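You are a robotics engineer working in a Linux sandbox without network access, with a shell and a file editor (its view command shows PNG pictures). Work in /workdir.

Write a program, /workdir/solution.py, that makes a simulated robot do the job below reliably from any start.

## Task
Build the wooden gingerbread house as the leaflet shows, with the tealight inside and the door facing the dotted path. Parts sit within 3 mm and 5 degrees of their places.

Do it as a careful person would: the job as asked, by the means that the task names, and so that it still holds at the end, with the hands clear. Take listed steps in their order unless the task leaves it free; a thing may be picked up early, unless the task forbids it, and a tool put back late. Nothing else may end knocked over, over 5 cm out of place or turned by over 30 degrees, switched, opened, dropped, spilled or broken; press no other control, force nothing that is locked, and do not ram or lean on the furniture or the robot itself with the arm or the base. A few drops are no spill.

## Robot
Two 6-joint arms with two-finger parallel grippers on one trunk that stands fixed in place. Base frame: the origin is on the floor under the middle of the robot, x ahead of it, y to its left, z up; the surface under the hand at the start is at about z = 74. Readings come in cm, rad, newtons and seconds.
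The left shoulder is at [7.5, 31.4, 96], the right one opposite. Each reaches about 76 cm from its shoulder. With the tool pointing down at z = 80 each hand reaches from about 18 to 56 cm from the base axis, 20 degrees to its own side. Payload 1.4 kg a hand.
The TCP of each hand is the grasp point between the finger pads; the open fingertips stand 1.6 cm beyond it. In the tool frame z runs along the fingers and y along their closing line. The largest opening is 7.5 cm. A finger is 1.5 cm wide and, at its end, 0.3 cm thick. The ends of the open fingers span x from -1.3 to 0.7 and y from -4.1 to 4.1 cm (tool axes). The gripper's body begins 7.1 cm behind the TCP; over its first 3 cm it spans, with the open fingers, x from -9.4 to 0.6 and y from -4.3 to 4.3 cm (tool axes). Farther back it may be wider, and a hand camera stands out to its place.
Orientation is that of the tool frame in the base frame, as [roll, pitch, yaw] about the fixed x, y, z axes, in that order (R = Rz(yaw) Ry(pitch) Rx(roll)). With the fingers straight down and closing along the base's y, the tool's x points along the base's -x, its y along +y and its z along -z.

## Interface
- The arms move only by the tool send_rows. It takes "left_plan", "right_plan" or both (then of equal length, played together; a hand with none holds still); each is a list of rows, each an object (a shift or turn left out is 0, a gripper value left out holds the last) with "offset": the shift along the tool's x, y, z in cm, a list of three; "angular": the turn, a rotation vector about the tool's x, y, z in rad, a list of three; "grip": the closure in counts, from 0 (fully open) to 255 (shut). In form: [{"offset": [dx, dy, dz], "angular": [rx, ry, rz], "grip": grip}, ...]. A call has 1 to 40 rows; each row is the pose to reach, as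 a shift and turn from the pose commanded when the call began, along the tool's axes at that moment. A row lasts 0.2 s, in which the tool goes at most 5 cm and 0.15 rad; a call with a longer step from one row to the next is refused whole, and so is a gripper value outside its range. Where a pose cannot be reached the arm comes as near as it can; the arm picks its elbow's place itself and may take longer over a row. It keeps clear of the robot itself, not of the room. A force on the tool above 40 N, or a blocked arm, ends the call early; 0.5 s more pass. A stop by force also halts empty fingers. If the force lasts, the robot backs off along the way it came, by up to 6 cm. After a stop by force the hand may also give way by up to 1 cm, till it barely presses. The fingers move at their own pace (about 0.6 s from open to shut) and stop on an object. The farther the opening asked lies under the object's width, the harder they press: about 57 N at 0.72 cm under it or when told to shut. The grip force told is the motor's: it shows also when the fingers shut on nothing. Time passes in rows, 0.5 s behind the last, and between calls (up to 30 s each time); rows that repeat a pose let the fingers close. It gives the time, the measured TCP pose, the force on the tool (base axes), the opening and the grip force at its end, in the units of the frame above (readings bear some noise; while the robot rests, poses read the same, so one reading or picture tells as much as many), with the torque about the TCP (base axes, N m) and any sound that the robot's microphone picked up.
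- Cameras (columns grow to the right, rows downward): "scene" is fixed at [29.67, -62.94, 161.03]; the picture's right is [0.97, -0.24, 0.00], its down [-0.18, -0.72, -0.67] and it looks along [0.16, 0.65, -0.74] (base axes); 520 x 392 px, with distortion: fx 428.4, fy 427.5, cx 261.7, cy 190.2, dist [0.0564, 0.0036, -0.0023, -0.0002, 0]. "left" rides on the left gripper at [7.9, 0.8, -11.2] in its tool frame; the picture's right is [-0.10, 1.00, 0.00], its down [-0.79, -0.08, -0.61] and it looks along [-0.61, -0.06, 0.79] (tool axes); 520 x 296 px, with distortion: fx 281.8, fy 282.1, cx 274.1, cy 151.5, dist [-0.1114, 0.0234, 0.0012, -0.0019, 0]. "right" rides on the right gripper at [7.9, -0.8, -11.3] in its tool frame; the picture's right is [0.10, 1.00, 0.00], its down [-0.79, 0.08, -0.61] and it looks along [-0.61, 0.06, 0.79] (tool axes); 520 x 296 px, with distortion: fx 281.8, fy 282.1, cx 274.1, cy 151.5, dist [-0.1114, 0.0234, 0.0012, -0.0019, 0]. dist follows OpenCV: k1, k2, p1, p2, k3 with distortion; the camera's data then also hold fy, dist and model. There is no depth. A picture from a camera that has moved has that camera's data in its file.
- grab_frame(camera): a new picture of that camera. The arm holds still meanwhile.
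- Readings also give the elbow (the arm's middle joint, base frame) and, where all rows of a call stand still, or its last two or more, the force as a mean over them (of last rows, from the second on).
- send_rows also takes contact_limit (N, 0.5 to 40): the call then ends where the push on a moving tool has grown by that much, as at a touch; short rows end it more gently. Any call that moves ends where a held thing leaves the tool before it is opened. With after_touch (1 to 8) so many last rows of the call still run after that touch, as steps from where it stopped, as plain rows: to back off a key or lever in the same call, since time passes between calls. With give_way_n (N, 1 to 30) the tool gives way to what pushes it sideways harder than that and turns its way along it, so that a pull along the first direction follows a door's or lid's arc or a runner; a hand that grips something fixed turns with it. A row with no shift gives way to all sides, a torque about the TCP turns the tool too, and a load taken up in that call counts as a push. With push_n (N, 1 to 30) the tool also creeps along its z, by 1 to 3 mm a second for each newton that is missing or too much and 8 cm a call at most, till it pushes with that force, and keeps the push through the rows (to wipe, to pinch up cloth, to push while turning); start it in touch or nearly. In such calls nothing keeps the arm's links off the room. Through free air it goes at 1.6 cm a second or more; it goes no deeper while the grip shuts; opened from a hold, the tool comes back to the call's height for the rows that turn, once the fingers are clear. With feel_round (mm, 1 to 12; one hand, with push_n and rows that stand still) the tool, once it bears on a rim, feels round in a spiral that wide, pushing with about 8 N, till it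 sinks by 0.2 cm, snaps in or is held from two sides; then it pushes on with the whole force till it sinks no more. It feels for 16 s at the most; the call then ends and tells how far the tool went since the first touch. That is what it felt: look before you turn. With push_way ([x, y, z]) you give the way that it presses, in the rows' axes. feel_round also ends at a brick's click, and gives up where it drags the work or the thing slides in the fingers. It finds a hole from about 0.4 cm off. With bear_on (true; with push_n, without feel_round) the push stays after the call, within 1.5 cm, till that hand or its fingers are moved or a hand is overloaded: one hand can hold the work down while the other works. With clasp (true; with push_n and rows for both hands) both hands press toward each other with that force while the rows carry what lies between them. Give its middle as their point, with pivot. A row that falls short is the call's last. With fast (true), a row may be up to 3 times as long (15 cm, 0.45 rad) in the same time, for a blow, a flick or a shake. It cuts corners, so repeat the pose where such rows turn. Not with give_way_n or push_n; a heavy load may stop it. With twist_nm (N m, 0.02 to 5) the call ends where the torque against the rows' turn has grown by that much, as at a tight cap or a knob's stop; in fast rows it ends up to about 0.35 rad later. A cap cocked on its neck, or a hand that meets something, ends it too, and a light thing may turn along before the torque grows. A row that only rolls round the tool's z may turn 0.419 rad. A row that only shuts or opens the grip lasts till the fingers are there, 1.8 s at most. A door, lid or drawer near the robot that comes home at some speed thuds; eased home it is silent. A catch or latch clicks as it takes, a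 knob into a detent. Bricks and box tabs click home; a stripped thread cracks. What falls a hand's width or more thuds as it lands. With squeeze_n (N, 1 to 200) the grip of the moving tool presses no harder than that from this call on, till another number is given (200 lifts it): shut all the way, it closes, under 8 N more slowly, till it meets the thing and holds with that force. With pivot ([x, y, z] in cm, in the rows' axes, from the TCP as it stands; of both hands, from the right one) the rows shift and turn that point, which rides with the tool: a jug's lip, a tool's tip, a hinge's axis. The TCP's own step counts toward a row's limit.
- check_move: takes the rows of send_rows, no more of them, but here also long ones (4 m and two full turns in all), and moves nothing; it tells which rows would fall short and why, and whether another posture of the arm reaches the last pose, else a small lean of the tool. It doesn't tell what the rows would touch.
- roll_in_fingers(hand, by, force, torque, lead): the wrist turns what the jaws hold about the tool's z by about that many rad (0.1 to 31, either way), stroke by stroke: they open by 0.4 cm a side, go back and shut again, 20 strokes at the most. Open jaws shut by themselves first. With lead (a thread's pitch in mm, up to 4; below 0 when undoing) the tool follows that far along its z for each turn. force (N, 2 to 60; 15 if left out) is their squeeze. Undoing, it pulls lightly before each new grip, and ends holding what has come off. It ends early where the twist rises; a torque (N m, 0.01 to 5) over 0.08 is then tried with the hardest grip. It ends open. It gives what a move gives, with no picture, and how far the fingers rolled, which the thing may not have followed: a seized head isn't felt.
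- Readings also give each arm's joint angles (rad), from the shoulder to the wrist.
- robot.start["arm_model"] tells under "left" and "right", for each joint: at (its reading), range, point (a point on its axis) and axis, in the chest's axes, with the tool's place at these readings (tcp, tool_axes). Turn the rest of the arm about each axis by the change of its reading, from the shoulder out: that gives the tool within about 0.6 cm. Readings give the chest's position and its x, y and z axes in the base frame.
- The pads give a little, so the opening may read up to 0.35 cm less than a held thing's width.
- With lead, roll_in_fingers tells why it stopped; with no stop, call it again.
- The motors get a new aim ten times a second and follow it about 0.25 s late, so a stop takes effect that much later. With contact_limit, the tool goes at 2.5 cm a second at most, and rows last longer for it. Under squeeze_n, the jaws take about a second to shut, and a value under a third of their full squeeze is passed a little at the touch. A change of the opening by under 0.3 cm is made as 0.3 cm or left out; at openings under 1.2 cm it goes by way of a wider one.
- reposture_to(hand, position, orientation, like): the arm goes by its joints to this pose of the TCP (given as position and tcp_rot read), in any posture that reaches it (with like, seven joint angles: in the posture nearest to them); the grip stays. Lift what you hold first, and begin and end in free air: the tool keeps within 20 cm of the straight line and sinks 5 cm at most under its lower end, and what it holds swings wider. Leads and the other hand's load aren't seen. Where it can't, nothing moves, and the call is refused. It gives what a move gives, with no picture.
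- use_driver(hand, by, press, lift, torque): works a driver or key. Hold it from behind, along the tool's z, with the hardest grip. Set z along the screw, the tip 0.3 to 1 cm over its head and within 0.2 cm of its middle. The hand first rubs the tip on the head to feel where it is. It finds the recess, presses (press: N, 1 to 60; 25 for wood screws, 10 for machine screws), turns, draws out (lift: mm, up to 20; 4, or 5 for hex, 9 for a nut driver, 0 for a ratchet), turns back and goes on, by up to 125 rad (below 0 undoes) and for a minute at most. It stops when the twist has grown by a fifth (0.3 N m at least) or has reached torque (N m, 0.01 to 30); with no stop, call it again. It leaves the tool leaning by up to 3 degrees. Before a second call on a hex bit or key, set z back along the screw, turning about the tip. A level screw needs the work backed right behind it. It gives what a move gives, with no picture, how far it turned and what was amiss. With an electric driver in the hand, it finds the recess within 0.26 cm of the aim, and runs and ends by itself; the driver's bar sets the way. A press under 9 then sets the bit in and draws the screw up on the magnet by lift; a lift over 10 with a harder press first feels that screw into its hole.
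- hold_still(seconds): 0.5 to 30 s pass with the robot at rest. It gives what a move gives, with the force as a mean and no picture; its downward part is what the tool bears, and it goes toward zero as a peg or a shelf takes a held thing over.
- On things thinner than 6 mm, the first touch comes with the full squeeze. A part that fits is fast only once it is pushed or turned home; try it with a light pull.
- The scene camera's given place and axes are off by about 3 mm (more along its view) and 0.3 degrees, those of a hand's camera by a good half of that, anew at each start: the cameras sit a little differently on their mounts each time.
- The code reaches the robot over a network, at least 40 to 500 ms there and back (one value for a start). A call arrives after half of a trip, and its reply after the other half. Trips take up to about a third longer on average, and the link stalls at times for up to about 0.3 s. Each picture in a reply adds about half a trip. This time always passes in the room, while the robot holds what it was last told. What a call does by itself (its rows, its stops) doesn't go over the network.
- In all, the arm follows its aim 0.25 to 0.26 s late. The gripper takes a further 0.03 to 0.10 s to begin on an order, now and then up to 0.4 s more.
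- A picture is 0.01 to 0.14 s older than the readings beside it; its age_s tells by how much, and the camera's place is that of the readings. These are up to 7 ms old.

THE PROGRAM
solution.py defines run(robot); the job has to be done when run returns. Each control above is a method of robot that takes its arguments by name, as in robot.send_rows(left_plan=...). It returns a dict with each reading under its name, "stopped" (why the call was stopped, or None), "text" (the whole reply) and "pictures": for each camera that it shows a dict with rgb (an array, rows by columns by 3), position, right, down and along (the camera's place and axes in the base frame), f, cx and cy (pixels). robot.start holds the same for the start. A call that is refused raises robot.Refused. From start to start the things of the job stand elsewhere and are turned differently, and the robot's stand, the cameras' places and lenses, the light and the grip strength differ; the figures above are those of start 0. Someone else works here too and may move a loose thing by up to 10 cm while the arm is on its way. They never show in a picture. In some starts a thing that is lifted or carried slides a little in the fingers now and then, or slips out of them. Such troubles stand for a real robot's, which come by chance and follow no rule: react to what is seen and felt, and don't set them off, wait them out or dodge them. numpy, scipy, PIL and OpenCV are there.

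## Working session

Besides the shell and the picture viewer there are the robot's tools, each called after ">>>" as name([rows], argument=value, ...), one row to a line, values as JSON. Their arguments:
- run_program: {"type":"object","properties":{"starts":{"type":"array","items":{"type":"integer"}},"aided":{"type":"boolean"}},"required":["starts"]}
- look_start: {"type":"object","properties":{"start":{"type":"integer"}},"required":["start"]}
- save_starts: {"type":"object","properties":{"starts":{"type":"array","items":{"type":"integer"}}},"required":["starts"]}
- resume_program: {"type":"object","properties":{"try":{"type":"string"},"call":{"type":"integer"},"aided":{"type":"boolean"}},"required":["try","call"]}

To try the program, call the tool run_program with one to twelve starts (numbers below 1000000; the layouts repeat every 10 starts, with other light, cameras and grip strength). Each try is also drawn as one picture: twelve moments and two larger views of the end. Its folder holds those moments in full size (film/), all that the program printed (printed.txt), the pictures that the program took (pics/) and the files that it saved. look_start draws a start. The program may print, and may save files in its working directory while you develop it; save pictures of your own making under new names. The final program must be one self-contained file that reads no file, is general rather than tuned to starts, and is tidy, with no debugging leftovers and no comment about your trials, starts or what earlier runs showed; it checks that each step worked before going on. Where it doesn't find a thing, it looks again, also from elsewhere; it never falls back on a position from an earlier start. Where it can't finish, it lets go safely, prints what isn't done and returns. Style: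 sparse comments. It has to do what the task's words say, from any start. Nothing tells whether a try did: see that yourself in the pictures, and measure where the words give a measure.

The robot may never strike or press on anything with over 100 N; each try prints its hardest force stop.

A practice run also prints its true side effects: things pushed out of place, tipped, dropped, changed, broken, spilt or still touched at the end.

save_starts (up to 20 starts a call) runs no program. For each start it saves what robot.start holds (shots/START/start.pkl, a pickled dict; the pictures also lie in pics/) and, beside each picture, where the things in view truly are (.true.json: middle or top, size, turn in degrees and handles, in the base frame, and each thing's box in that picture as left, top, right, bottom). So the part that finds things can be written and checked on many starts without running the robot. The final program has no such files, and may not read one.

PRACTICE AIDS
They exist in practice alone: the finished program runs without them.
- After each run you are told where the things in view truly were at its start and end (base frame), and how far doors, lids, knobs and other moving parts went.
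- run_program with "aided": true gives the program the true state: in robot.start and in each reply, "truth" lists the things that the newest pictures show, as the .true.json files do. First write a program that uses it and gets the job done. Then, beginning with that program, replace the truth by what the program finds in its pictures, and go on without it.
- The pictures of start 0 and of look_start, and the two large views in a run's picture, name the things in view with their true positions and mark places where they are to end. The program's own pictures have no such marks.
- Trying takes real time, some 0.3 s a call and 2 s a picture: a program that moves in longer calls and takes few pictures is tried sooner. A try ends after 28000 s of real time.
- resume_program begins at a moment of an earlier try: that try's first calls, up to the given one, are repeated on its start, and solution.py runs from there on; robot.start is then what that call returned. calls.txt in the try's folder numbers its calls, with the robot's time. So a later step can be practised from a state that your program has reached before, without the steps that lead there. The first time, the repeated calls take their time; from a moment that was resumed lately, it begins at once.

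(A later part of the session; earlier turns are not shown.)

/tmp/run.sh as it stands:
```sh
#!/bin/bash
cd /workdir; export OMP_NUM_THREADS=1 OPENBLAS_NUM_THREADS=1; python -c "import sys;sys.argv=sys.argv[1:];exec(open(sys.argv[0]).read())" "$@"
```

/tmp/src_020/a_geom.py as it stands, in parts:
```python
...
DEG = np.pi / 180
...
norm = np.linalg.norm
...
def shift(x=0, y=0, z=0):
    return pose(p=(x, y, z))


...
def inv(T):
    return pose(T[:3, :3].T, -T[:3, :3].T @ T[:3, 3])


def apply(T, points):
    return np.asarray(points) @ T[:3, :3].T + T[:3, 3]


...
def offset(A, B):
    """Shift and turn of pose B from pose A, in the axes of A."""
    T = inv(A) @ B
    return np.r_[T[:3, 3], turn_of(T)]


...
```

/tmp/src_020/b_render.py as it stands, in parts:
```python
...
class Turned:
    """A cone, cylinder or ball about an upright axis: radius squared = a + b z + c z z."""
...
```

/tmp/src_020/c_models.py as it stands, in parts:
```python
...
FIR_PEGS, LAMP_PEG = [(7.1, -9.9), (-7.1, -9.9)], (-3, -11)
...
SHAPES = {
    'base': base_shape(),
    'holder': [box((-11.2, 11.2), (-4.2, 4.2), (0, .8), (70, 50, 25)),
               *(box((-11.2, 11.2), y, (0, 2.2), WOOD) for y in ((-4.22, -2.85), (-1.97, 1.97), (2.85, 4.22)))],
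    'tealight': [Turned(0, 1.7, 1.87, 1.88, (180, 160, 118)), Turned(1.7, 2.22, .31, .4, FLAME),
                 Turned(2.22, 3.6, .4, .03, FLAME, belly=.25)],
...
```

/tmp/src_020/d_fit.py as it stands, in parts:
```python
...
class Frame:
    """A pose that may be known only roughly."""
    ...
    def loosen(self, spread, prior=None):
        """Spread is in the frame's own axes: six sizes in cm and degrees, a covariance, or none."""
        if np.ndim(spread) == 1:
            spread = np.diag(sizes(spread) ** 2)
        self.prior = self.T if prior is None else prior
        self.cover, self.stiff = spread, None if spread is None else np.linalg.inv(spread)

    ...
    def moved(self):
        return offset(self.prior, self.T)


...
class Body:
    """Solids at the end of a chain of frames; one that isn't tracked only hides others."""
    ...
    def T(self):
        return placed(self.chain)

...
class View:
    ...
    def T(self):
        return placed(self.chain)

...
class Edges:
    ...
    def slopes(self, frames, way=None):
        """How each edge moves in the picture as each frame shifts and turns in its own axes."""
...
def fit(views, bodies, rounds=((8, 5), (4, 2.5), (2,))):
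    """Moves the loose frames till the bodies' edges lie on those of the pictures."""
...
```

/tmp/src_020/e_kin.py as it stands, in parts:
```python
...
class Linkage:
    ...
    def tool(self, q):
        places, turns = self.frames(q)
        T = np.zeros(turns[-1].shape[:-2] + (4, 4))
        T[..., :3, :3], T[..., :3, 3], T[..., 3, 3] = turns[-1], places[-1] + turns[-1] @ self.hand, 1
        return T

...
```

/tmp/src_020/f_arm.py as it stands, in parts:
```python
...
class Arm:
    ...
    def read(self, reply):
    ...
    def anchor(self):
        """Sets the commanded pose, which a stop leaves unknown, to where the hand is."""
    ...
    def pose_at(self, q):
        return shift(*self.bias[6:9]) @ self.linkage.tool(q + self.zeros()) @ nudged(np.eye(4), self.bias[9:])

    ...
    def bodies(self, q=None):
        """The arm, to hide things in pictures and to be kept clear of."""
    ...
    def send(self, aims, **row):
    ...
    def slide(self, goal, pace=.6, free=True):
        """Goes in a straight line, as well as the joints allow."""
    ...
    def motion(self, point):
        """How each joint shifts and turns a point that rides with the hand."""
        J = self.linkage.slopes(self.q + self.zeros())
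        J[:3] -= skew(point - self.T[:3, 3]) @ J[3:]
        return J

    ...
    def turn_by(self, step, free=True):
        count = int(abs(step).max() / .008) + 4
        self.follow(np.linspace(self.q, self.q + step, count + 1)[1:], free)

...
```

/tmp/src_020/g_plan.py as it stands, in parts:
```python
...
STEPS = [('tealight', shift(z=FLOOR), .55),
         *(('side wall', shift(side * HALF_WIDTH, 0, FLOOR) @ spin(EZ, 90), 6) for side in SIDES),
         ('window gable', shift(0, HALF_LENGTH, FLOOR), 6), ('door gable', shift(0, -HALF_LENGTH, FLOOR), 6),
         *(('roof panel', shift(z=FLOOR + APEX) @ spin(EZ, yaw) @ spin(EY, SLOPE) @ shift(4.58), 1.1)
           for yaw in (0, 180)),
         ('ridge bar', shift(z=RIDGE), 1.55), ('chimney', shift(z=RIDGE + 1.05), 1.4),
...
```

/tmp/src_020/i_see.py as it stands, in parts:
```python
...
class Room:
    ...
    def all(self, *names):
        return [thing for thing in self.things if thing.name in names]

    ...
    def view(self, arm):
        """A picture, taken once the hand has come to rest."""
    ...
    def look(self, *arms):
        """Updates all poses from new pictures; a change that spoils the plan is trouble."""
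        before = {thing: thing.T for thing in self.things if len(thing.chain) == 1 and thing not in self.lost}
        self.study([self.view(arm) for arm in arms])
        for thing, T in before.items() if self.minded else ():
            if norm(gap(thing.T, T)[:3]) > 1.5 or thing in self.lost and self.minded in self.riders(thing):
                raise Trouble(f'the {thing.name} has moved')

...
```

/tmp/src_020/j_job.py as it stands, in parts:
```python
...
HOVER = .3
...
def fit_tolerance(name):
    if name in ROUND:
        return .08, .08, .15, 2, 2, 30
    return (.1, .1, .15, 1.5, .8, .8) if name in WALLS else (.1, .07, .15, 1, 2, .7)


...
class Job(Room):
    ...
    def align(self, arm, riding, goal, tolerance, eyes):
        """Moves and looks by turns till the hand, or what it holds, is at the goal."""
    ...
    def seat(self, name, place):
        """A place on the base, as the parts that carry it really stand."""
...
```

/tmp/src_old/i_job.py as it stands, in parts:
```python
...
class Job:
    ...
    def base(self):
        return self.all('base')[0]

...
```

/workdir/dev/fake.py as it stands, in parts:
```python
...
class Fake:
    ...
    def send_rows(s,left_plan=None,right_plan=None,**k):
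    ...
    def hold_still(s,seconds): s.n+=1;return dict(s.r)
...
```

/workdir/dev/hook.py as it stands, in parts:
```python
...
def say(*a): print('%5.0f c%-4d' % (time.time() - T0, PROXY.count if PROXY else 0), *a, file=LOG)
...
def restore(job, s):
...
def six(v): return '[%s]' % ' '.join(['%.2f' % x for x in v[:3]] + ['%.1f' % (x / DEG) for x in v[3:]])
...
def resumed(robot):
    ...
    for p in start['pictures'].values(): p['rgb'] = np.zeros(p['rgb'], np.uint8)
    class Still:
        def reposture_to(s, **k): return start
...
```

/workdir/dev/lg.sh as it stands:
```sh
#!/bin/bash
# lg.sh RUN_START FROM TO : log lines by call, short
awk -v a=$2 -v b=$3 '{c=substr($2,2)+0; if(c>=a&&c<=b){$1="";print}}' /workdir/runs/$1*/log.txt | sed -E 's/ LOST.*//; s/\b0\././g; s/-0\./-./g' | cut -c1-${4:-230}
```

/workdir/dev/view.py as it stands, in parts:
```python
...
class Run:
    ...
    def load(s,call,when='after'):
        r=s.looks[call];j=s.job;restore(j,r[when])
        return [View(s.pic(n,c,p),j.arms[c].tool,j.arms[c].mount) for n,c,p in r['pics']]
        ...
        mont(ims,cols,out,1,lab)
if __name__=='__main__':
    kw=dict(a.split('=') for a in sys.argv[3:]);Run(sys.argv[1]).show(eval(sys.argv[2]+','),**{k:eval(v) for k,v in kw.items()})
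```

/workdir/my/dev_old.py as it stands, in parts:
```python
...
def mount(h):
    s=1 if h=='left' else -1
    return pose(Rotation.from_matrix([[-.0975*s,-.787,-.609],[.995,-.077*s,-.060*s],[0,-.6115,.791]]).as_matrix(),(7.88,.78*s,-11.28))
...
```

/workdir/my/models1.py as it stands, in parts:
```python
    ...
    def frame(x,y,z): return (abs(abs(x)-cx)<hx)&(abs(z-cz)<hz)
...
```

View /tmp/v.png

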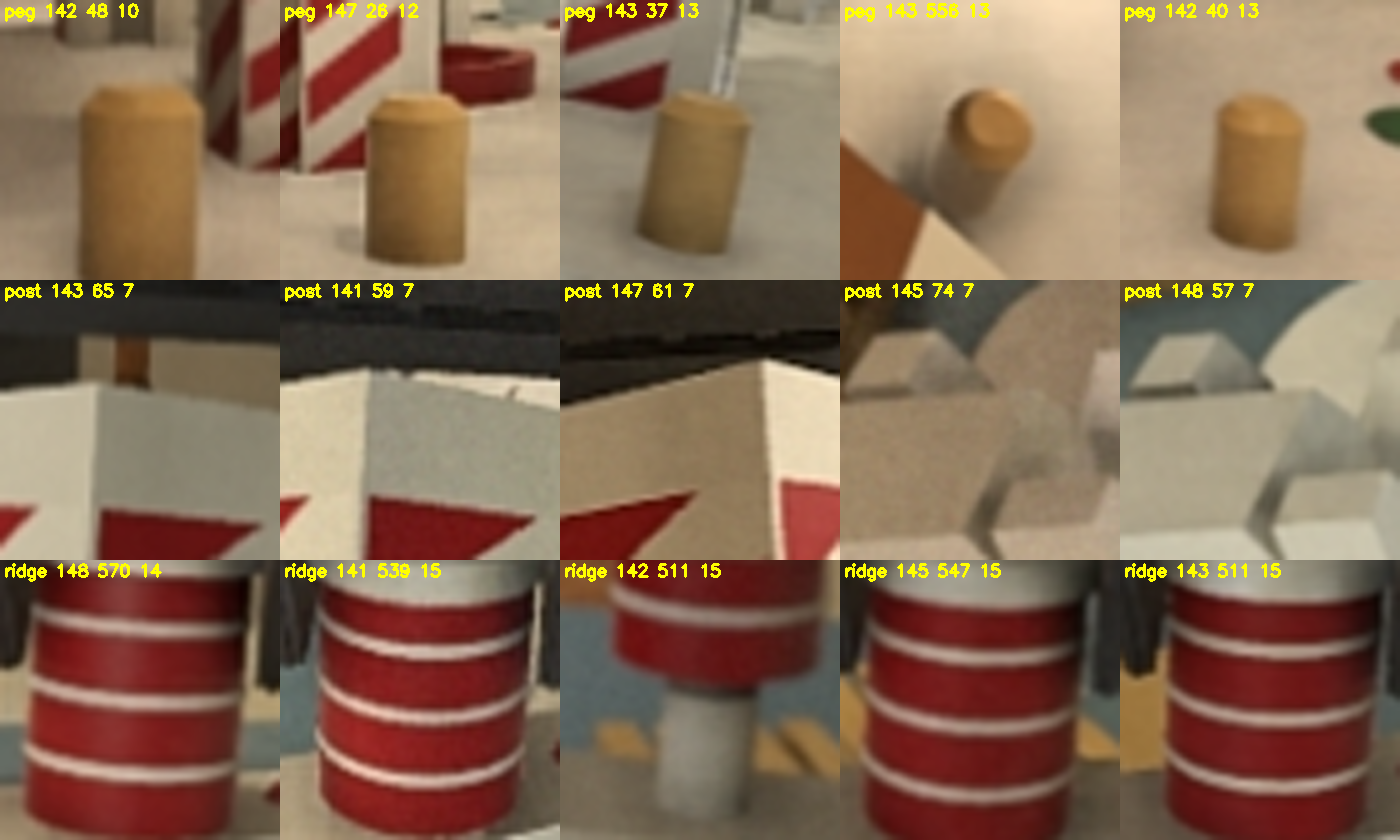

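```bash
cd /workdir && cat > /tmp/t.py <<'E'
exec(open('dev/view.py').read().split("if __name__")[0])
np.set_printoptions(precision=3,suppress=True,linewidth=200)
PEG=(175,135,80)
pts=[*FIR_PEGS,LAMP_PEG]
rows={k:[] for k in range(3)}
for s in range(141,150):
    r=Run(f'020_start{s}');j=r.job
    cand=[]
    for c,x in r.looks.items():
        a=x['after']
        if len(a['things'])<14 or 0 in a['lost'] or len(a['built'])>9:continue
        restore(j,a)
        for n,cam,p in x['pics']:
            C=j.arms[cam].tool.T@j.arms[cam].mount.T
            P=apply(inv(C),apply(j.base.T,(0,-10,2)))
            if 8<P[2]<26 and abs(P[0]/P[2])<.7 and abs(P[1]/P[2])<.4: cand.append((c,cam,C[:3,3]))
    keep=[]
    for x in cand:
        if all(norm(x[2]-y[2])>4 for y in keep):keep.append(x)
    for c,cam,_ in keep[:8]:
        vs=r.load(c);v=vs[[p[1] for p in r.looks[c]['pics']].index(cam)]
        for t in j.things:t.frame.loosen(None if t is j.base else t.play,t.home)
        for a in j.arms.values():a.tool.loosen((1,1,1,2,2,2))
        j.base.solids=[x for x in SHAPES['base'] if not(isinstance(x,Turned) and x.colour==PEG)]
        fr=[Frame(shift(*p),(.3,.3,.3,.001,.001,.001)) for p in pts]
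        pegs=[Body([Turned(1.6,2.8,.4,.4,PEG),Turned(2.8,2.95,.4,.25,PEG)],j.base.frame,f) for f in fr]
        fit([v],j.bodies()+pegs)
        for k,(f,b) in enumerate(zip(fr,pegs)):
            if b.matched>20: rows[k].append((f.moved()[:3],np.linalg.inv(f.cover)[:3,:3]))
for k,L in rows.items():
    I=sum(x[1]-np.eye(3)/.09 for x in L);print(pts[k],len(L),np.linalg.solve(I,sum(x[1]@x[0] for x in L)),np.sqrt(np.diag(np.linalg.inv(I))))
E
time /tmp/run.sh /tmp/t.py
```

```text
(7.1, -9.9) 39 [ 0.017 -0.012  0.02 ] [0.007 0.007 0.008]
(-7.1, -9.9) 27 [-0.02  -0.013  0.019] [0.007 0.009 0.01 ]
(-3, -11) 39 [-0.009 -0.008  0.001] [0.007 0.007 0.009]
real	0m22.489s
user	0m21.673s
sys	0m0.447s
```

```bash
cd /workdir && cat > /tmp/t.py <<'E'
exec(open('dev/view.py').read().split("if __name__")[0])
np.set_printoptions(precision=2,suppress=True,linewidth=200)
f=lambda v,p=2:' '.join(('%*.*f'%(p+3,p,x)).replace('0.','.') for x in v)
for s,lo,hi in ((145,607,790),(148,634,850)):
    r=Run(f'020_start{s}');j=r.job;last=None;mv=None;first=False
    for m in r.recs:
        if not lo<=m['call']<=hi:continue
        if m['kind']=='move':
            first=mv is None or mv['free'];mv=m
        if m['kind']=='look':
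            restore(j,m['after']);A=[a for a in j.arms.values() if a.held]
            if not A:continue
            a=A[0];P=a.held
            o=min((offset(j.base.T@x[1],P.T) for x in STEPS[-3:]),key=lambda o:norm(o[:2]))
            if mv and not mv['free'] and first and last is not None and abs(o[2]-1.2)<.5:
                kin=inv(j.base.T)[:3,:3]@(a.pose_at(mv['q1'])@P.frame.T-a.pose_at(mv['q0'])@P.frame.T)[:3,3]
                want=inv(j.base.T)[:3,:3]@(a.pose_at(mv['path'][-1])@P.frame.T-a.pose_at(mv['q0'])@P.frame.T)[:3,3]
                print(s,m['call'],a.side[0],'from',f(last[:3]),'| want',f(want),'| kin',f(kin),'| seen',f(o[:3]-last[:3]),'| dq',f((mv['q1']-mv['q0'])*1e3,0),'of %.0f'%((mv['path'][-1]-mv['q0'])[1]*1e3),'hand',f(offset(lh,P.frame.T)[:3]))
            last=o;lh=P.frame.T
E
/tmp/run.sh /tmp/t.py
```

```text
145 622 l from  .04  .14  1.67 | want -.27 -.22 -.86 | kin -.13 -.11 -.42 | seen -.08 -.10 -.38 | dq   0   9   0   0   0   0 of 18 hand  .01 -.02  .00
145 637 l from  .07  .10  1.54 | want -.23 -.19 -.74 | kin -.08 -.07 -.33 | seen -.08 -.05 -.26 | dq   0   7   0  -1   0   0 of 16 hand -.01  .01 -.00
145 657 l from  .11  .13  1.53 | want -.23 -.19 -.73 | kin -.02 -.06 -.16 | seen -.04 -.03 -.17 | dq   0   3   0   0  -2   0 of 16 hand  .01  .01  .00
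145 672 l from  .12  .26  1.58 | want -.24 -.20 -.78 | kin -.06 -.05 -.19 | seen -.06  .01 -.14 | dq   0   4   0   0   0   0 of 16 hand -.01  .01 -.01
145 688 l from  .10  .36  1.68 | want -.28 -.23 -.88 | kin -.06 -.05 -.24 | seen -.07 -.07 -.23 | dq   0   5   0   0   0   2 of 19 hand -.01 -.01  .00
145 725 l from  .14  .09  1.47 | want -.21 -.17 -.67 | kin -.07 -.06 -.24 | seen -.06 -.02 -.19 | dq   0   5   0   0   0   0 of 14 hand -.00  .00 -.00
145 740 l from  .15  .09  1.59 | want -.25 -.20 -.79 | kin -.16 -.13 -.38 | seen -.09 -.04 -.32 | dq   0   7   2   0   0   0 of 17 hand -.01  .02 -.01
145 762 l from  .15  .06  1.63 | want -.26 -.21 -.82 | kin -.15 -.12 -.47 | seen -.10 -.12 -.46 | dq   0  10   0   0   0   0 of 18 hand  .01 -.01  .01
148 660 l from  .01  .19  1.55 | want -.26 -.23 -.75 | kin -.03 -.08 -.18 | seen -.04 -.02 -.13 | dq   0   4   0   0  -2   0 of 18 hand  .01  .00  .00
148 676 l from  .08  .09  1.51 | want -.25 -.22 -.71 | kin -.13 -.12 -.34 | seen -.09 -.06 -.27 | dq   0   8   0   1   0   0 of 17 hand  .00 -.00  .00
148 695 l from  .03  .14  1.62 | want -.28 -.25 -.81 | kin -.13 -.12 -.31 | seen -.09 -.06 -.28 | dq   0   9  -3   4   0  -2 of 19 hand  .00 -.00 -.00
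148 711 l from  .01  .18  1.61 | want -.28 -.24 -.80 | kin -.16 -.02 -.21 | seen -.06 -.07 -.21 | dq  -2   5   0   1   0   0 of 19 hand -.01  .00 -.00
148 728 l from  .10  .08  1.41 | want -.21 -.19 -.61 | kin -.09 -.10 -.17 | seen -.06 -.02 -.12 | dq   0   4   0   2  -1   0 of 15 hand -.01  .00 -.00
148 752 l from  .08  .10  1.49 | want -.24 -.21 -.69 | kin -.07 -.23 -.26 | seen -.07 -.03 -.20 | dq   2   6   0   4  -2   0 of 16 hand -.00  .00  .00
148 769 l from  .09  .09  1.66 | want -.30 -.26 -.85 | kin -.11 -.15 -.42 | seen -.13 -.10 -.39 | dq   1  10   0   0   0   0 of 20 hand  .00 -.00  .00
148 786 l from  .02  .16  1.62 | want -.29 -.25 -.82 | kin -.09 -.07 -.25 | seen -.07 -.07 -.25 | dq   0   7  -2   2   0   0 of 20 hand -.00 -.00 -.00
148 807 l from  .05  .18  1.57 | want -.27 -.23 -.77 | kin -.10 -.09 -.29 | seen -.09 -.06 -.23 | dq   0   7   0   0   0   0 of 18 hand -.00  .00 -.00
148 834 l from  .18  .03  1.58 | want -.27 -.23 -.78 | kin -.11 -.09 -.60 | seen -.13 -.11 -.60 | dq   0  14   0  -5   0   0 of 19 hand  .00  .00 -.00
```

```bash
cd /workdir && cat > /tmp/t.py <<'E'
exec(open('dev/view.py').read().split("if __name__")[0])
np.set_printoptions(precision=1,suppress=True,linewidth=200)
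for s in (140,143,145,148):
    r=Run(f'020_start{s}');j=r.job
    for side,a in j.arms.items():
        A=[];b=[]
        for m in r.recs:
            if m['kind']=='move' and m['side']==side and m['q1'][2]>.9:
                J=a.linkage.slopes(m['q1']);J[:3]/=100
                M=-np.linalg.inv(J.T)[:3]
                A.append(np.c_[M*(m['aim']-m['q1']),M]);b.append(m['force'])
        A=np.vstack(A);b=np.concatenate(b)
        x=np.linalg.lstsq(A,b,rcond=None)[0]
        print(s,side,len(b)//3,'K',x[:6],'off',x[6:],'rms',b.std().round(2),(A@x-b).std().round(2))
E
/tmp/run.sh /tmp/t.py
```

```text
140 left 397 K [-4.  42.7  8.8 19.2 10.8  9. ] off [-0.3 -0.4 -0.4 -0.2  0.3  0.1] rms 2.39 2.24
140 right 18 K [ -0.7  53.7  -8.6 -21.4  21.8  56.9] off [ 2.2 -0.5 -0.6 -0.6 -0.7 -2.2] rms 1.26 1.02
143 left 284 K [ -6.   55.6  17.7 -11.7  12.4   7.2] off [-0.  -0.1 -0.  -0.1  0.1  0. ] rms 2.04 1.79
143 right 101 K [21.8 42.1 29.4  0.3  7.4 -1.2] off [ 0.4  0.  -0.1 -0.  -0.1 -0.4] rms 1.61 1.36
145 left 255 K [-15.6  53.6  27.6  -2.   -4.3   3.5] off [ 0.1  0.   0.   0.  -0.  -0.1] rms 2.08 1.77
145 right 87 K [ -0.9  57.3  -4.5  22.6  48.1 -15. ] off [-0.2  0.  -0.1  0.   0.1  0.1] rms 1.61 1.45
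148 left 300 K [ 20.3  48.   25.6  -3.8 -17.1  -9.2] off [ 0.2  0.  -0.1 -0.1 -0.1 -0.2] rms 1.78 1.55
148 right 93 K [ -8.9  58.7  21.9 -16.1 -25.4  28.7] off [ 0.7 -0.2 -0.2 -0.2 -0.1 -0.7] rms 1.66 1.39
```

```bash
cd /workdir && cat dev/build.py dev/er.py dev/sub.py; bash dev/lg.sh 020_start145 632 648 150 | grep -v look; head -3 runs/020_start145/calls.txt | cut -c1-200; ls runs/020_start145
```

```text
"""build.py [experiment.py [RUN CALL]]"""
import sys,glob,pickle,base64
src=''.join(open(f).read() for f in sorted(glob.glob('/workdir/src/*.py')))
if len(sys.argv)>1:
    src+=open('/workdir/dev/hook.py').read()+open(sys.argv[1]).read()
if len(sys.argv)>2:
    recs=[]
    with open(glob.glob(f'/workdir/runs/{sys.argv[2]}*')[0]+'/snaps.pkl','rb') as f:
        try:
            while 1:recs.append(pickle.load(f))
        except EOFError:pass
    start=[r for r in recs if 'start' in r][0]['start'];start.pop('truth',0)
    for p in start['pictures'].values():p['rgb']=p['rgb'].shape
    r=[r for r in recs if r['call']==int(sys.argv[3]) and 'after' in r][-1]
    src+='RESUME=%r\n'%base64.b64encode(pickle.dumps(dict(start=start,after=r['after'],call=r['call'])))
compile(src,'s','exec')
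open('/workdir/solution.py','w').write(src)
def experiment(robot):
    job=resumed(robot)
    for step in STEPS[len(job.built):]: job.build(*step)
    job.leave()
def sub(p,*pairs):
    p='/workdir/src/'+p if '/' not in p else p
    s=open(p).read()
    for a,b in pairs:
        if isinstance(a,tuple):
            i=s.index(a[0]);k=s.index(a[1],i) if a[1] else len(s);s=s[:i]+b+s[k:]
        else:
            assert s.count(a)==1,(p,a,s.count(a));s=s.replace(a,b)
    open(p,'w').write(s)
 c634 part [.07 .10 1.54 -.8 .2 .0]
 c634 align [-.02 .02 -.01 -.8 .2 .0] ok
 c634 sink
 c635 dip [ . 16.] -> [ . 7. . -1. . .] F [-.1, .2, 1.8]
 c637 part [-.01 .05 1.28 -1.1 .5 .0]
 c638 dip [ . 10.] -> [. . . . . .] F [.1, -.9, .5]
 c640 part [.03 .02 1.27 -1.1 .4 .0]
 c641 dip [ . 10.] -> [. . . . . .] F [-1.0, .1, 1.2]
 c643 part [.04 -.01 1.26 -1.1 .4 -.0]
 c643 sunk
 c644 slide [.48 .08 .50 -.2 .0 .2] -> [.24 -.06 .27 .0 -.0 -.0] F [1.1, -2.3, -1.6] w 2.94
 c646 part [.08 .04 1.53 -1.0 .2 -.1]
1 0.9 s reposture_to
2 2.0 s reposture_to
3 7.5 s send_rows
calls.txt
film
film.png
log.txt
pics
printed.txt
snaps.pkl
solution.py
```

```bash
cd /workdir && cat > dev/e4.py <<'E'
def experiment(robot):
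    job=resumed(robot);arm=job.arms['left']
    arm.slide(shift(z=3)@arm.T)
    rng=np.random.default_rng(1);rows=[]
    for a in (arm,job.arms['right']):
        q0=a.q.copy();rows=[]
        for n in range(14):
            aim=q0+a.sag+rng.choice([-1,1],6)*a.FRICTION*.9
            a.send([aim]*2)
            a.read(robot.hold_still(seconds=1.5))
            J=a.linkage.slopes(a.q);J[:3]/=100
            w=np.r_[a.reply[a.side+'_force'],a.reply[a.side+'_torque']]
            rows.append(np.r_[a.aim-a.q,-J.T@w,a.q-q0])
        rows=np.array(rows)
        for k in range(6):
            c=np.polyfit(rows[:,k],rows[:,6+k],1)
            say(a.side,k,'K %.1f off %.2f rms %.3f moved %.1f'%(*c,(np.polyval(c,rows[:,k])-rows[:,6+k]).std(),rows[:,12+k].std()*1e3),'drag %.0f'%(a.drag[k]*1e3))
E
python dev/build.py dev/e4.py 020_start145 634
```

```text
(no output)
```

>>> resume_program(try="020_start145", call=634)

```text
start 145: the program ran to its end; ended at 1396 s after 0 calls; force stops 0; side effects: house fir is still touched; picture: runs/021_start145/film.png
truly, at the start (base frame, cm): snowy house base middle [50.4, 3.5, 77.8], turned -92.0 degrees; door gable middle [63.1, 33.5, 81.0], turned -82.0 degrees; window gable middle [64.7, 22.0, 81.0], turned -82.0 degrees; side wall middle [58.3, 32.8, 77.9], turned -82.0 degrees; side wall middle [59.9, 21.4, 77.9], turned -82.0 degrees; roof panel middle [44.0, -14.6, 75.2], turned -89.0 degrees; roof panel middle [40.3, -27.1, 75.2], turned -87.0 degrees; ridge bar middle [61.5, -17.3, 75.2], turned -38.0 degrees; chimney middle [65.0, -33.6, 75.6], turned -63.0 degrees; battery tealight middle [45.2, 17.7, 75.8], turned -84.0 degrees; wooden fir middle [49.0, 23.5, 77.1], turned -59.0 degrees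; wooden fir middle [35.5, 26.6, 77.1], turned -113.0 degrees; striped lamp post middle [47.9, 28.9, 77.1], turned -69.0 degrees
truly, at the end (base frame, cm): snowy house base middle [50.4, 3.5, 77.8], turned -92.0 degrees; door gable middle [48.1, 3.5, 81.8], turned -92.0 degrees; window gable middle [58.1, 3.2, 81.8], turned -92.0 degrees; side wall middle [53.0, -1.2, 78.7], turned -2.0 degrees; side wall middle [53.3, 7.9, 78.7], turned -2.0 degrees; roof panel middle [53.3, 7.7, 84.2], turned 88.0 degrees; roof panel middle [52.9, -1.0, 84.2], turned -92.0 degrees; ridge bar middle [53.0, 3.2, 87.6], turned -92.0 degrees; chimney middle [53.0, 3.2, 89.1], turned 17.0 degrees; battery tealight middle [53.2, 3.4, 77.4], turned -51.0 degrees; wooden fir middle [49.0, 23.5, 77.1], turned -59.0 degrees; wooden fir middle [43.2, -3.5, 80.2], turned -21.0 degrees; striped lamp post middle [42.3, 6.7, 78.7], turned -4.0 degrees; slotted wall holder middle [61.4, 27.4, 75.1], turned -82.0 degrees; house leaflet middle [80.1, 7.3, 87.3], turned -89.0 degrees
crash
```

```bash
cd /workdir && cat runs/021_start145/log.txt | tail -20
```

```text
         ~~~~~~~~~~^^^^^^^
  File "solution.py", line 1899, in experiment
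    job=resumed(robot);arm=job.arms['left']
  File "solution.py", line 1894, in resumed
    job = Job(still); job.robot = robot; robot.count = d['call']
  File "solution.py", line 1433, in __init__
    super().__init__(robot)
    ~~~~~~~~~~~~~~~~^^^^^^^
  File "solution.py", line 1271, in __init__
    self.arms = {side: Arm(robot, side) for side in ('left', 'right')}
                       ~~~^^^^^^^^^^^^^
  File "solution.py", line 748, in __init__
    self.anchor()
    ~~~~~~~~~~~^^
  File "solution.py", line 768, in anchor
    with contextlib.suppress(self.robot.Refused):
                             ^^^^^^^^^^^^^^^^^^
AttributeError: 'Still' object has no attribute 'Refused'

  409 c0    END
```

```bash
cd /workdir && sed -i 's/    class Still:/    class Still:\n        Refused = robot.Refused/' dev/hook.py && python dev/build.py dev/e4.py 020_start145 634
```

```text
(no output)
```

>>> resume_program(try="020_start145", call=634)

```text
start 145: the program ran to its end; ended at 1498 s after 57 calls; force stops 0; side effects: house fir is still touched; picture: runs/022_start145/film.png
truly, at the start (base frame, cm): snowy house base middle [50.4, 3.5, 77.8], turned -92.0 degrees; door gable middle [63.1, 33.5, 81.0], turned -82.0 degrees; window gable middle [64.7, 22.0, 81.0], turned -82.0 degrees; side wall middle [58.3, 32.8, 77.9], turned -82.0 degrees; side wall middle [59.9, 21.4, 77.9], turned -82.0 degrees; roof panel middle [44.0, -14.6, 75.2], turned -89.0 degrees; roof panel middle [40.3, -27.1, 75.2], turned -87.0 degrees; ridge bar middle [61.5, -17.3, 75.2], turned -38.0 degrees; chimney middle [65.0, -33.6, 75.6], turned -63.0 degrees; battery tealight middle [45.2, 17.7, 75.8], turned -84.0 degrees; wooden fir middle [49.0, 23.5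, 77.1], turned -59.0 degrees; wooden fir middle [35.5, 26.6, 77.1], turned -113.0 degrees; striped lamp post middle [47.9, 28.9, 77.1], turned -69.0 degrees
truly, at the end (base frame, cm): snowy house base middle [50.4, 3.5, 77.8], turned -92.0 degrees; door gable middle [48.1, 3.5, 81.8], turned -92.0 degrees; window gable middle [58.1, 3.2, 81.8], turned -92.0 degrees; side wall middle [53.0, -1.2, 78.7], turned -2.0 degrees; side wall middle [53.3, 7.9, 78.7], turned -2.0 degrees; roof panel middle [53.3, 7.7, 84.2], turned 88.0 degrees; roof panel middle [52.9, -1.0, 84.2], turned -92.0 degrees; ridge bar middle [53.0, 3.2, 87.6], turned -92.0 degrees; chimney middle [53.0, 3.2, 89.1], turned 17.0 degrees; wooden fir middle [49.0, 23.5, 77.1], turned -59.0 degrees; wooden fir middle [43.4, -3.7, 83.2], turned -19.0 degrees; striped lamp post middle [42.3, 6.7, 78.7], turned -4.0 degrees; slotted wall holder middle [61.4, 27.4, 75.1], turned -82.0 degrees; house leaflet middle [80.1, 7.3, 87.3], turned -89.0 degrees
```

```bash
cd /workdir && cat runs/022_start145/log.txt | tail -20 | cut -c1-150
```

```text
    0 c634  STEP -1
    1 c635      slide [2.00 0.01 2.23 0.0 0.0 0.0] -> [0.40 0.05 0.28 -0.3 0.2 0.4] F [0.3, -1.6, -0.5] w 2.94
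   17 c663  left 0 K 83.8 off 0.06 rms 0.988 moved 3.4 drag 7
   17 c663  left 1 K -11.7 off -0.53 rms 0.768 moved 2.0 drag 29
   17 c663  left 2 K 147.2 off -0.16 rms 1.106 moved 4.8 drag 10
   17 c663  left 3 K 20.1 off -0.18 rms 1.616 moved 1.8 drag 13
   17 c663  left 4 K 8.2 off 0.01 rms 0.313 moved 1.2 drag 17
   17 c663  left 5 K 13.5 off 0.02 rms 0.324 moved 5.5 drag 9
   34 c691  right 0 K 40.2 off 0.01 rms 0.172 moved 3.2 drag 10
   34 c691  right 1 K 7.1 off 0.10 rms 0.455 moved 7.8 drag 22
   34 c691  right 2 K 70.4 off 0.59 rms 0.623 moved 2.8 drag 14
   34 c691  right 3 K 1.6 off 0.06 rms 0.702 moved 2.8 drag 14
   34 c691  right 4 K 4.2 off -0.01 rms 0.153 moved 3.4 drag 12
   34 c691  right 5 K 6.5 off -0.00 rms 0.040 moved 2.2 drag 14
   34 c691  END
```

```bash
cd /workdir && cat > dev/e4.py <<'E'
KK=np.array([60,80,70,20,10,10.])
def press(arm,kind,part,seat):
    way=-seat[:3,2];q=arm.q+arm.sag
    J=arm.motion(part.T[:3,3])[:3]
    dip=arm.dip(part.T[:3,3],way)[0];lead=J.T@way/100/KK
    sh=np.array([0,1,0,0,0,0]);wig=(1-sh)*arm.drag
    if kind==5:
        arm.read(arm.robot.send_rows(left_plan=[{}]*10,push_n=6,push_way=(inv(arm.T)[:3,:3]@way).tolist()));arm.anchor();return
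    push={1:1.8*dip+sh*arm.drag,2:1.*dip+sh*arm.drag,3:8*lead+sh*arm.drag,4:4*lead+sh*arm.drag,6:2.8*dip+sh*arm.drag}[kind]
    w=[0,0,1,1,-1,-1,1,1,-1,-1,0] if kind in(2,4) else [0]*6
    arm.send([q+push*min(1,(n+1)/3)+wig*x for n,x in enumerate(w)])
    arm.send([arm.q+arm.sag])
def experiment(robot):
    job=resumed(robot);arm=job.arms['left'];part=arm.held;eyes=list(job.arms.values())
    name,place,depth=STEPS[len(job.built)];seat=lambda:job.seat(name,place)
    job.look(*eyes)
    for n in range(6):
      for kind in (1,6,2,3,4,5):
        aside=.14*np.array([np.cos(n*np.pi/3),np.sin(n*np.pi/3)])+(0,-.03)
        def hover():
            drift=arm.dip(apply(seat(),(0,0,depth)),-seat()[:3,2])[1]
            return shift(*-HOVER*drift)@seat()@shift(*aside,depth+HOVER)
        try:
            job.align(arm,part,hover,fit_tolerance(name),eyes)
            arm.turn_by(.7*arm.dip(part.T[:3,3],-seat()[:3,2])[0],free=False);job.look(*eyes)
            o=offset(seat(),part.T);out=[six(o)];B=job.base.T;H=part.frame.T
            for k in range(2):
                if o[2]<1.05:break
                press(arm,kind,part,seat());job.look(*eyes);o=offset(seat(),part.T);out.append(six(o))
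            say('RES',kind,n,*out,'base %.2f hand %.1f'%(norm(offset(B,job.base.T)[:2]),norm(offset(H,part.frame.T)[3:])/DEG))
            arm.slide(seat()@shift(z=1.9)@inv(part.frame.T),pace=.4,free=False);job.look(*eyes)
        except Trouble as t: say('RES trouble',t)
E
python dev/build.py dev/e4.py 020_start145 634
```

```text
(no output)
```

>>> resume_program(try="020_start145", call=634)

```text
start 145: the program ran to its end; ended at 2540 s after 721 calls; force stops 0; side effects: house fir is still touched; picture: runs/023_start145/film.png
truly, at the start (base frame, cm): snowy house base middle [50.4, 3.5, 77.8], turned -92.0 degrees; door gable middle [63.1, 33.5, 81.0], turned -82.0 degrees; window gable middle [64.7, 22.0, 81.0], turned -82.0 degrees; side wall middle [58.3, 32.8, 77.9], turned -82.0 degrees; side wall middle [59.9, 21.4, 77.9], turned -82.0 degrees; roof panel middle [44.0, -14.6, 75.2], turned -89.0 degrees; roof panel middle [40.3, -27.1, 75.2], turned -87.0 degrees; ridge bar middle [61.5, -17.3, 75.2], turned -38.0 degrees; chimney middle [65.0, -33.6, 75.6], turned -63.0 degrees; battery tealight middle [45.2, 17.7, 75.8], turned -84.0 degrees; wooden fir middle [49.0, 23.5, 77.1], turned -59.0 degrees; wooden fir middle [35.5, 26.6, 77.1], turned -113.0 degrees; striped lamp post middle [47.9, 28.9, 77.1], turned -69.0 degrees
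truly, at the end (base frame, cm): snowy house base middle [50.4, 3.5, 77.8], turned -92.0 degrees; door gable middle [48.2, 3.6, 81.8], turned -92.0 degrees; window gable middle [58.2, 3.2, 81.8], turned -92.0 degrees; side wall middle [53.0, -1.1, 78.7], turned -2.0 degrees; side wall middle [53.4, 7.9, 78.7], turned -2.0 degrees; roof panel middle [53.4, 7.8, 84.2], turned 88.0 degrees; roof panel middle [53.0, -1.0, 84.2], turned -92.0 degrees; ridge bar middle [53.1, 3.2, 87.6], turned -92.0 degrees; chimney middle [53.1, 3.2, 89.1], turned 18.0 degrees; wooden fir middle [49.0, 23.5, 77.1], turned -59.0 degrees; wooden fir middle [43.3, -3.4, 80.4], turned -17.0 degrees; striped lamp post middle [42.3, 6.7, 78.7], turned -4.0 degrees; slotted wall holder middle [61.4, 27.4, 75.1], turned -82.0 degrees; house leaflet middle [80.1, 7.3, 87.3], turned -89.0 degrees
```

```bash
cd /workdir && grep -E 'RES|CRASH|Error|STOP' runs/023_start145/log.txt | cut -c13- | sed -E 's/\b0\././g; s/-0\./-./g; s/ -?[0-9]*\.[0-9]\]/]/g' | sort -s -k2,2 | cut -c1-170
```

```text
RES 1 0 [.12 -.01 1.24 -1.3 -.0] [.01 -.08 .05 -1.5 .3] base .08 hand .8
RES 1 1 [.05 -.01 1.25 -.1 .1] [-.00 -.06 .05 -.2 .7] base .05 hand .6
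RES 1 2 [-.04 .10 1.39 .1 .3] [-.00 -.06 .04 -.4 .6] base .14 hand .4
RES 1 3 [-.04 -.07 1.25 -.1 1.9] [.00 -.01 .07 .1 2.3] base .09 hand .3
RES 1 4 [.04 .10 1.42 -.4 .8] [.01 .22 1.44 .7 2.3] [.02 .24 1.44 1.8 3.4] base .26 hand .1
RES 1 5 [.01 -.11 .93 -1.7 1.7] base .00 hand .0
RES 2 0 [.17 -.09 1.28 -1.0 -.9] [.10 -.12 .14 -1.6 -.7] base .02 hand .4
RES 2 1 [.13 .08 1.31 .1 .3] [.03 -.10 .20 -.3 1.0] base .11 hand .1
RES 2 2 [-.01 .17 1.44 .3 .0] [.06 .34 1.45 .9 1.0] [.07 .41 1.46 1.5 1.9] base .03 hand .3
RES 2 3 [.05 .16 1.35 -1.3 1.1] [.00 .13 1.30 -1.1 2.0] [.03 .01 1.23 -.8 3.3] base .18 hand .2
RES 2 4 [.03 -.16 1.17 -.8 .5] [.06 -.13 .22 -.5 1.0] base .05 hand .1
RES 2 5 [.12 -.18 1.15 .6 -.3] [.08 -.12 .23 .9 -.0] base .03 hand .2
RES 3 0 [.12 -.08 1.21 .2 -.4] [.05 -.12 .04 -.4 -.7] base .09 hand .4
RES 3 1 [.13 .06 1.31 -.1 -.9] [.04 -.16 .03 -1.1 -.8] base .05 hand .2
RES 3 2 [-.03 -.05 1.26 -.2 1.0] [.04 -.18 .04 -1.3 .1] base .16 hand .2
RES 3 3 [-.07 .03 1.33 -.4 -.2] [.07 -.14 .02 -1.4 -1.0] base .10 hand .2
RES 3 4 [.03 -.20 1.19 -.3 .3] [.05 -.18 .01 -.8 -.5] base .14 hand .2
RES 3 5 [.06 -.19 .95 -.3 .1] base .00 hand .0
RES 4 0 [.17 -.06 1.28 .6 -1.1] [.07 -.13 .06 -.1 -1.2] base .13 hand .1
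RES 4 1 [.17 .20 1.44 .3 -.6] [.18 .25 1.44 .4 -.3] [.17 .26 1.45 .5 -.1] base .08 hand .1
RES 4 2 [.01 .08 1.28 -.2 2.1] [.05 -.16 .06 -1.5 1.3] base .16 hand .1
RES 4 3 [-.04 .16 1.42 -.5 .2] [-.04 .18 1.41 -.4 .2] [-.03 .19 1.42 -.3 .0] base .06 hand .3
RES 4 4 [-.01 -.11 1.20 -.3 .8] [.07 -.21 .02 -1.2 -.1] base .19 hand .1
RES 4 5 [.01 -.09 1.23 -.2 .7] [.07 -.22 .08 -.8 -.0] base .06 hand .3
RES 5 0 [.14 -.03 1.27 -.5 -.9] [.10 -.02 1.23 -.3 -.3] [.09 -.05 1.20 -.2 -.1] base .18 hand .1
RES 5 1 [.15 .11 1.37 -.0 -.1] [.11 .08 1.33 .2 1.0] [.12 .04 1.32 .3 1.5] base .17 hand .2
RES 5 2 [.01 .23 1.43 1.1 -.9] [.02 .34 1.44 1.6 -.3] [.06 .39 1.46 2.3 .2] base .27 hand .2
RES 5 3 [.02 .05 1.35 -.7 .9] [.05 .03 1.31 .0 2.0] [.11 -.02 1.29 .8 2.7] base .06 hand .3
RES 5 4 [-.05 -.11 1.24 .2 .4] [.09 -.03 1.21 1.2 1.3] [.11 -.07 1.20 2.0 2.4] base .10 hand .1
RES 5 5 [.03 -.15 1.00 -1.5 1.1] base .00 hand .0
RES 6 0 [.10 .02 1.26 .8 -.6] [-.01 .00 .04 .4 -.1] base .15 hand .8
RES 6 1 [.21 .29 1.48 -.2 -1.9] [.21 .29 1.45 1.2 -.2] [.22 .28 1.47 2.4 1.3] base .22 hand .3
RES 6 2 [-.01 .09 1.40 .7 -.6] [.01 -.12 .03 -1.2 -.7] base .00 hand 3.1
RES 6 3 [-.06 -.05 1.28 -.3 .6] [-.03 .00 .04 -.2 1.2] base .03 hand .5
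RES 6 4 [.02 -.15 1.21 -.2 1.6] [-.01 -.03 .05 .1 2.1] base .13 hand .4
RES 6 5 [.03 -.11 1.02 -1.2 1.0] base .00 hand .0
```

```bash
cd /workdir && bash dev/lg.sh 020_start144 315 384 110 | grep -v -E ' look|jaws' | cut -c1-100 | head -60; bash dev/lg.sh 020_start145 409 440 110 | grep -E 'part|dip|align' | head -12
```

```text
 c315 PLACE roof panel
 c315 part [27.08 -26.03 12.49 -3.1 -40.0 7.3]
 c316 travel left 1 to [ 24.86 49.03 102.14] qerr [-10 -11 5 2 0 -6]
 c317 travel right 1 to [ 53.2 -14.25 87.7 ] qerr [ 4 -2 11 -1 -5 1]
 c319 travel right 2 to [59.66 -3.36 86.64] qerr [-1 -4 12 2 5 -6]
 c321 travel left 1 to [49.17 9.46 85.06] qerr [ 6 5 -1 5 2 4]
 c321 watcher 2 [40.21 18.49 89.98] [ .67 -.67 -.32]
 c323 part [.54 -.20 2.35 3.1 .1 1.6]
 c324 slide [.11 -.46 -1.08 -.1 -3.0 -1.8] -> [-.10 .05 -.00 .0 -.1 -.1] F [.5, -.5, -.1] w 1.71
 c328 part [-.08 -.08 1.20 -.1 -.3 -.1]
 c328 align [-.06 -.20 -.20 -.1 -.3 -.1]
 c333 part [.31 .28 1.60 .6 -.4 -.3]
 c333 align [.33 .15 .20 .6 -.4 -.3]
 c338 part [-.12 .03 1.19 .3 -.6 .2]
 c338 align [-.10 -.10 -.21 .3 -.6 .2]
 c343 part [.25 .27 1.48 .7 -.8 -.4]
 c343 align [.28 .14 .08 .7 -.8 -.4]
 c347 part [-.00 .11 1.46 .2 -.1 .0]
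 c347 align [.02 -.02 .06 .2 -.1 .0] ok
 c347 sink
 c348 dip [ 9. 11.] -> [10. 2. . -1. . .] F [-6.9, -2.5, .8]
 c350 part [-.32 -.07 1.15 .2 .0 .0]
 c351 dip [5. 7.] -> [. . . . . .] F [-6.1, -2.7, .6]
 c353 part [-.32 -.07 1.15 .2 -.0 .2]
 c354 dip [5. 7.] -> [ . . -1. -2. . .] F [-2.4, -1.3, .4]
 c356 part [-.33 -.06 1.14 .2 -.0 .2]
 c356 sunk
 c357 slide [.28 .27 .57 -.2 .1 -.3] -> [.06 -.11 .18 -.2 -.1 -.2] F [2.5, -.2, -1.1] w 1.71
 c359 part [.28 .17 1.68 .4 .1 .0]
 c365 part [-.16 -.04 1.22 .3 -.2 -.3]
 c365 align [-.17 -.17 -.18 .3 -.2 -.3]
 c368 part [.23 .18 1.53 .7 -.4 -.2]
 c368 align [.22 .05 .13 .7 -.4 -.2]
 c371 part [-.22 -.07 1.15 .2 -.3 .1]
 c371 align [-.23 -.20 -.25 .2 -.3 .1]
 c376 part [.28 .23 1.59 .7 -.4 -.3]
 c376 align [.27 .10 .19 .7 -.4 -.3]
 c379 part [-.23 -.08 1.15 .2 -.3 .1]
 c379 align [-.24 -.21 -.25 .2 -.3 .1]
 c382 part [.37 .28 1.65 .7 -.5 -.3]
 c382 align [.36 .15 .25 .7 -.5 -.3]
 c382 !TROUBLE right arm: cannot be lined up
 c382 PLACE roof panel
 c383 travel left 1 to [ 25.16 49.17 102.07] qerr [-4 -1 -3 -1 5 0]
 c384 travel right 2 to [ 53.28 -14.13 87.44] qerr [ 6 8 5 0 -4 5]
 c409 part [-6.78 24.92 -16.07 10.0 -38.8 -27.0]
 c416 part [-.29 .05 2.58 -.4 -.8 -.1]
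 c422 part [.02 -.15 1.59 .0 -.2 -.6]
 c422 align [.05 -.01 .19 .0 -.2 -.6]
 c427 part [-.11 -.18 1.50 -.1 -.2 -.1]
 c427 align [-.09 -.03 .10 -.1 -.2 -.1] ok
 c428 dip [11. 14.] -> [13. 2. . -1. . .] F [-6.6, 2.4, .3]
 c430 part [-.44 .05 1.21 .2 -.2 -.5]
 c431 dip [7. 9.] -> [ 1. 1. -2. . 2. .] F [-3.3, -.2, -.8]
 c435 part [-.45 .00 1.19 -.0 -.2 -.3]
 c436 dip [7. 9.] -> [2. . . . . .] F [-8.7, 2.8, -1.1]
 c438 part [-.45 -.00 1.17 -.1 -.2 -.3]
```

```bash
cd /workdir && cat > /tmp/t.py <<'E'
exec(open('dev/view.py').read().split("if __name__")[0])
np.set_printoptions(precision=1,suppress=True,linewidth=200)
import pickle
ALL={}
for s in range(140,150):
    r=Run(f'020_start{s}');j=r.job
    for side,a in j.arms.items():
        seq=[];moves=[]
        for m in r.recs:
            if m['kind']=='move' and m['side']==side: moves.append(m)
            if m['kind']=='look' and any(p[1]==side for p in m['pics']) and 0 not in m['after']['lost']:
                d=m['after']['arms'][side];B=m['after']['things'][0]['T']
                seq.append((m['call'],d['q'],inv(B)@d['tool'],B,moves,d['held'] is not None,len(m['pics'])));moves=[]
        out=[]
        for p,n in zip(seq,seq[1:]):
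            if not n[4] or abs(n[1]-p[1]).max()>.15 or not all(m['free'] for m in n[4]) or n[6]+p[6]<4:continue
            seen=(n[3]@n[2])[:3,3]-(n[3]@p[2])[:3,3];kin=(a.linkage.tool(n[1])-a.linkage.tool(p[1]))[:3,3]
            J=a.linkage.slopes(n[1])[:3,0];e=(seen-kin)@J/(J@J)
            # slack model with unit play
            sl0=n[4][0]['slack'];sl1=r.looks[n[0]]['after']['arms'][side]['slack']
            out.append((n[0],(n[1]-p[1])[0]*1e3,(sl1-sl0)*1e3,e*1e3))
        out=np.array(out);ALL[s,side]=out
        if len(out):
            big=abs(out[:,2])>3
            print(s,side,len(out),big.sum(),'play seen/modelled',(out[big,3]/out[big,2]).round(1)[:14],'rest rms %.1f'%out[~big,3].std())
E
/tmp/run.sh /tmp/t.py
```

```text
140 left 65 13 play seen/modelled [0.5 0.3 0.6 0.5 0.9 0.8 0.7 0.8 0.9 1.  1.  0.9 0.9] rest rms 0.9
140 right 2 0 play seen/modelled [] rest rms 0.2
141 left 19 3 play seen/modelled [0.9 0.1 0.5] rest rms 1.4
141 right 12 5 play seen/modelled [ 0.3  0.2 -0.   0.2  0.1] rest rms 0.5
142 left 28 6 play seen/modelled [-0.1  0.2  0.2  0.6 -0.3 -0.1] rest rms 1.1
142 right 9 1 play seen/modelled [-0.1] rest rms 0.8
143 left 43 15 play seen/modelled [ 0.3  0.2  0.   0.4  0.4  0.5  0.7 -0.   0.4  0.5  0.8  1.   0.6  0.6] rest rms 1.2
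143 right 9 4 play seen/modelled [-0.1  0.4  0.9  0.9] rest rms 1.6
144 left 20 6 play seen/modelled [0.3 0.4 0.5 0.5 0.2 0.1] rest rms 1.3
144 right 22 15 play seen/modelled [ 0.2  0.1 -0.   0.2  0.2  0.   0.1 -0.1 -0.1 -0.   0.3 -0.2 -0.3  0.2] rest rms 0.5
145 left 35 15 play seen/modelled [ 0.6 -0.1  0.2  0.5  0.1  0.1 -0.  -0.1  0.   0.1  0.1  0.5  1.   0.1] rest rms 0.9
145 right 9 6 play seen/modelled [0.1 0.4 0.3 0.3 0.4 0.5] rest rms 1.1
146 left 14 7 play seen/modelled [ 0.3  0.3 -0.1  0.1  0.3  0.4  0.7] rest rms 0.3
146 right 4 0 play seen/modelled [] rest rms 0.2
147 left 23 7 play seen/modelled [-0.   0.1  0.3  0.4  0.3 -0.5 -0.3] rest rms 1.0
147 right 6 1 play seen/modelled [0.6] rest rms 0.8
148 left 43 21 play seen/modelled [ 0.7  0.1  0.1  0.4  0.2  0.5  0.5  0.3  0.2  0.4  0.1  0.6  0.1 -0.3] rest rms 0.9
148 right 8 4 play seen/modelled [-0.1  0.4  0.7  0.5] rest rms 0.4
149 left 17 7 play seen/modelled [0.2 0.2 0.1 0.  0.2 0.2 0.3] rest rms 0.7
149 right 13 4 play seen/modelled [0.8 0.7 0.3 0.3] rest rms 0.7
```

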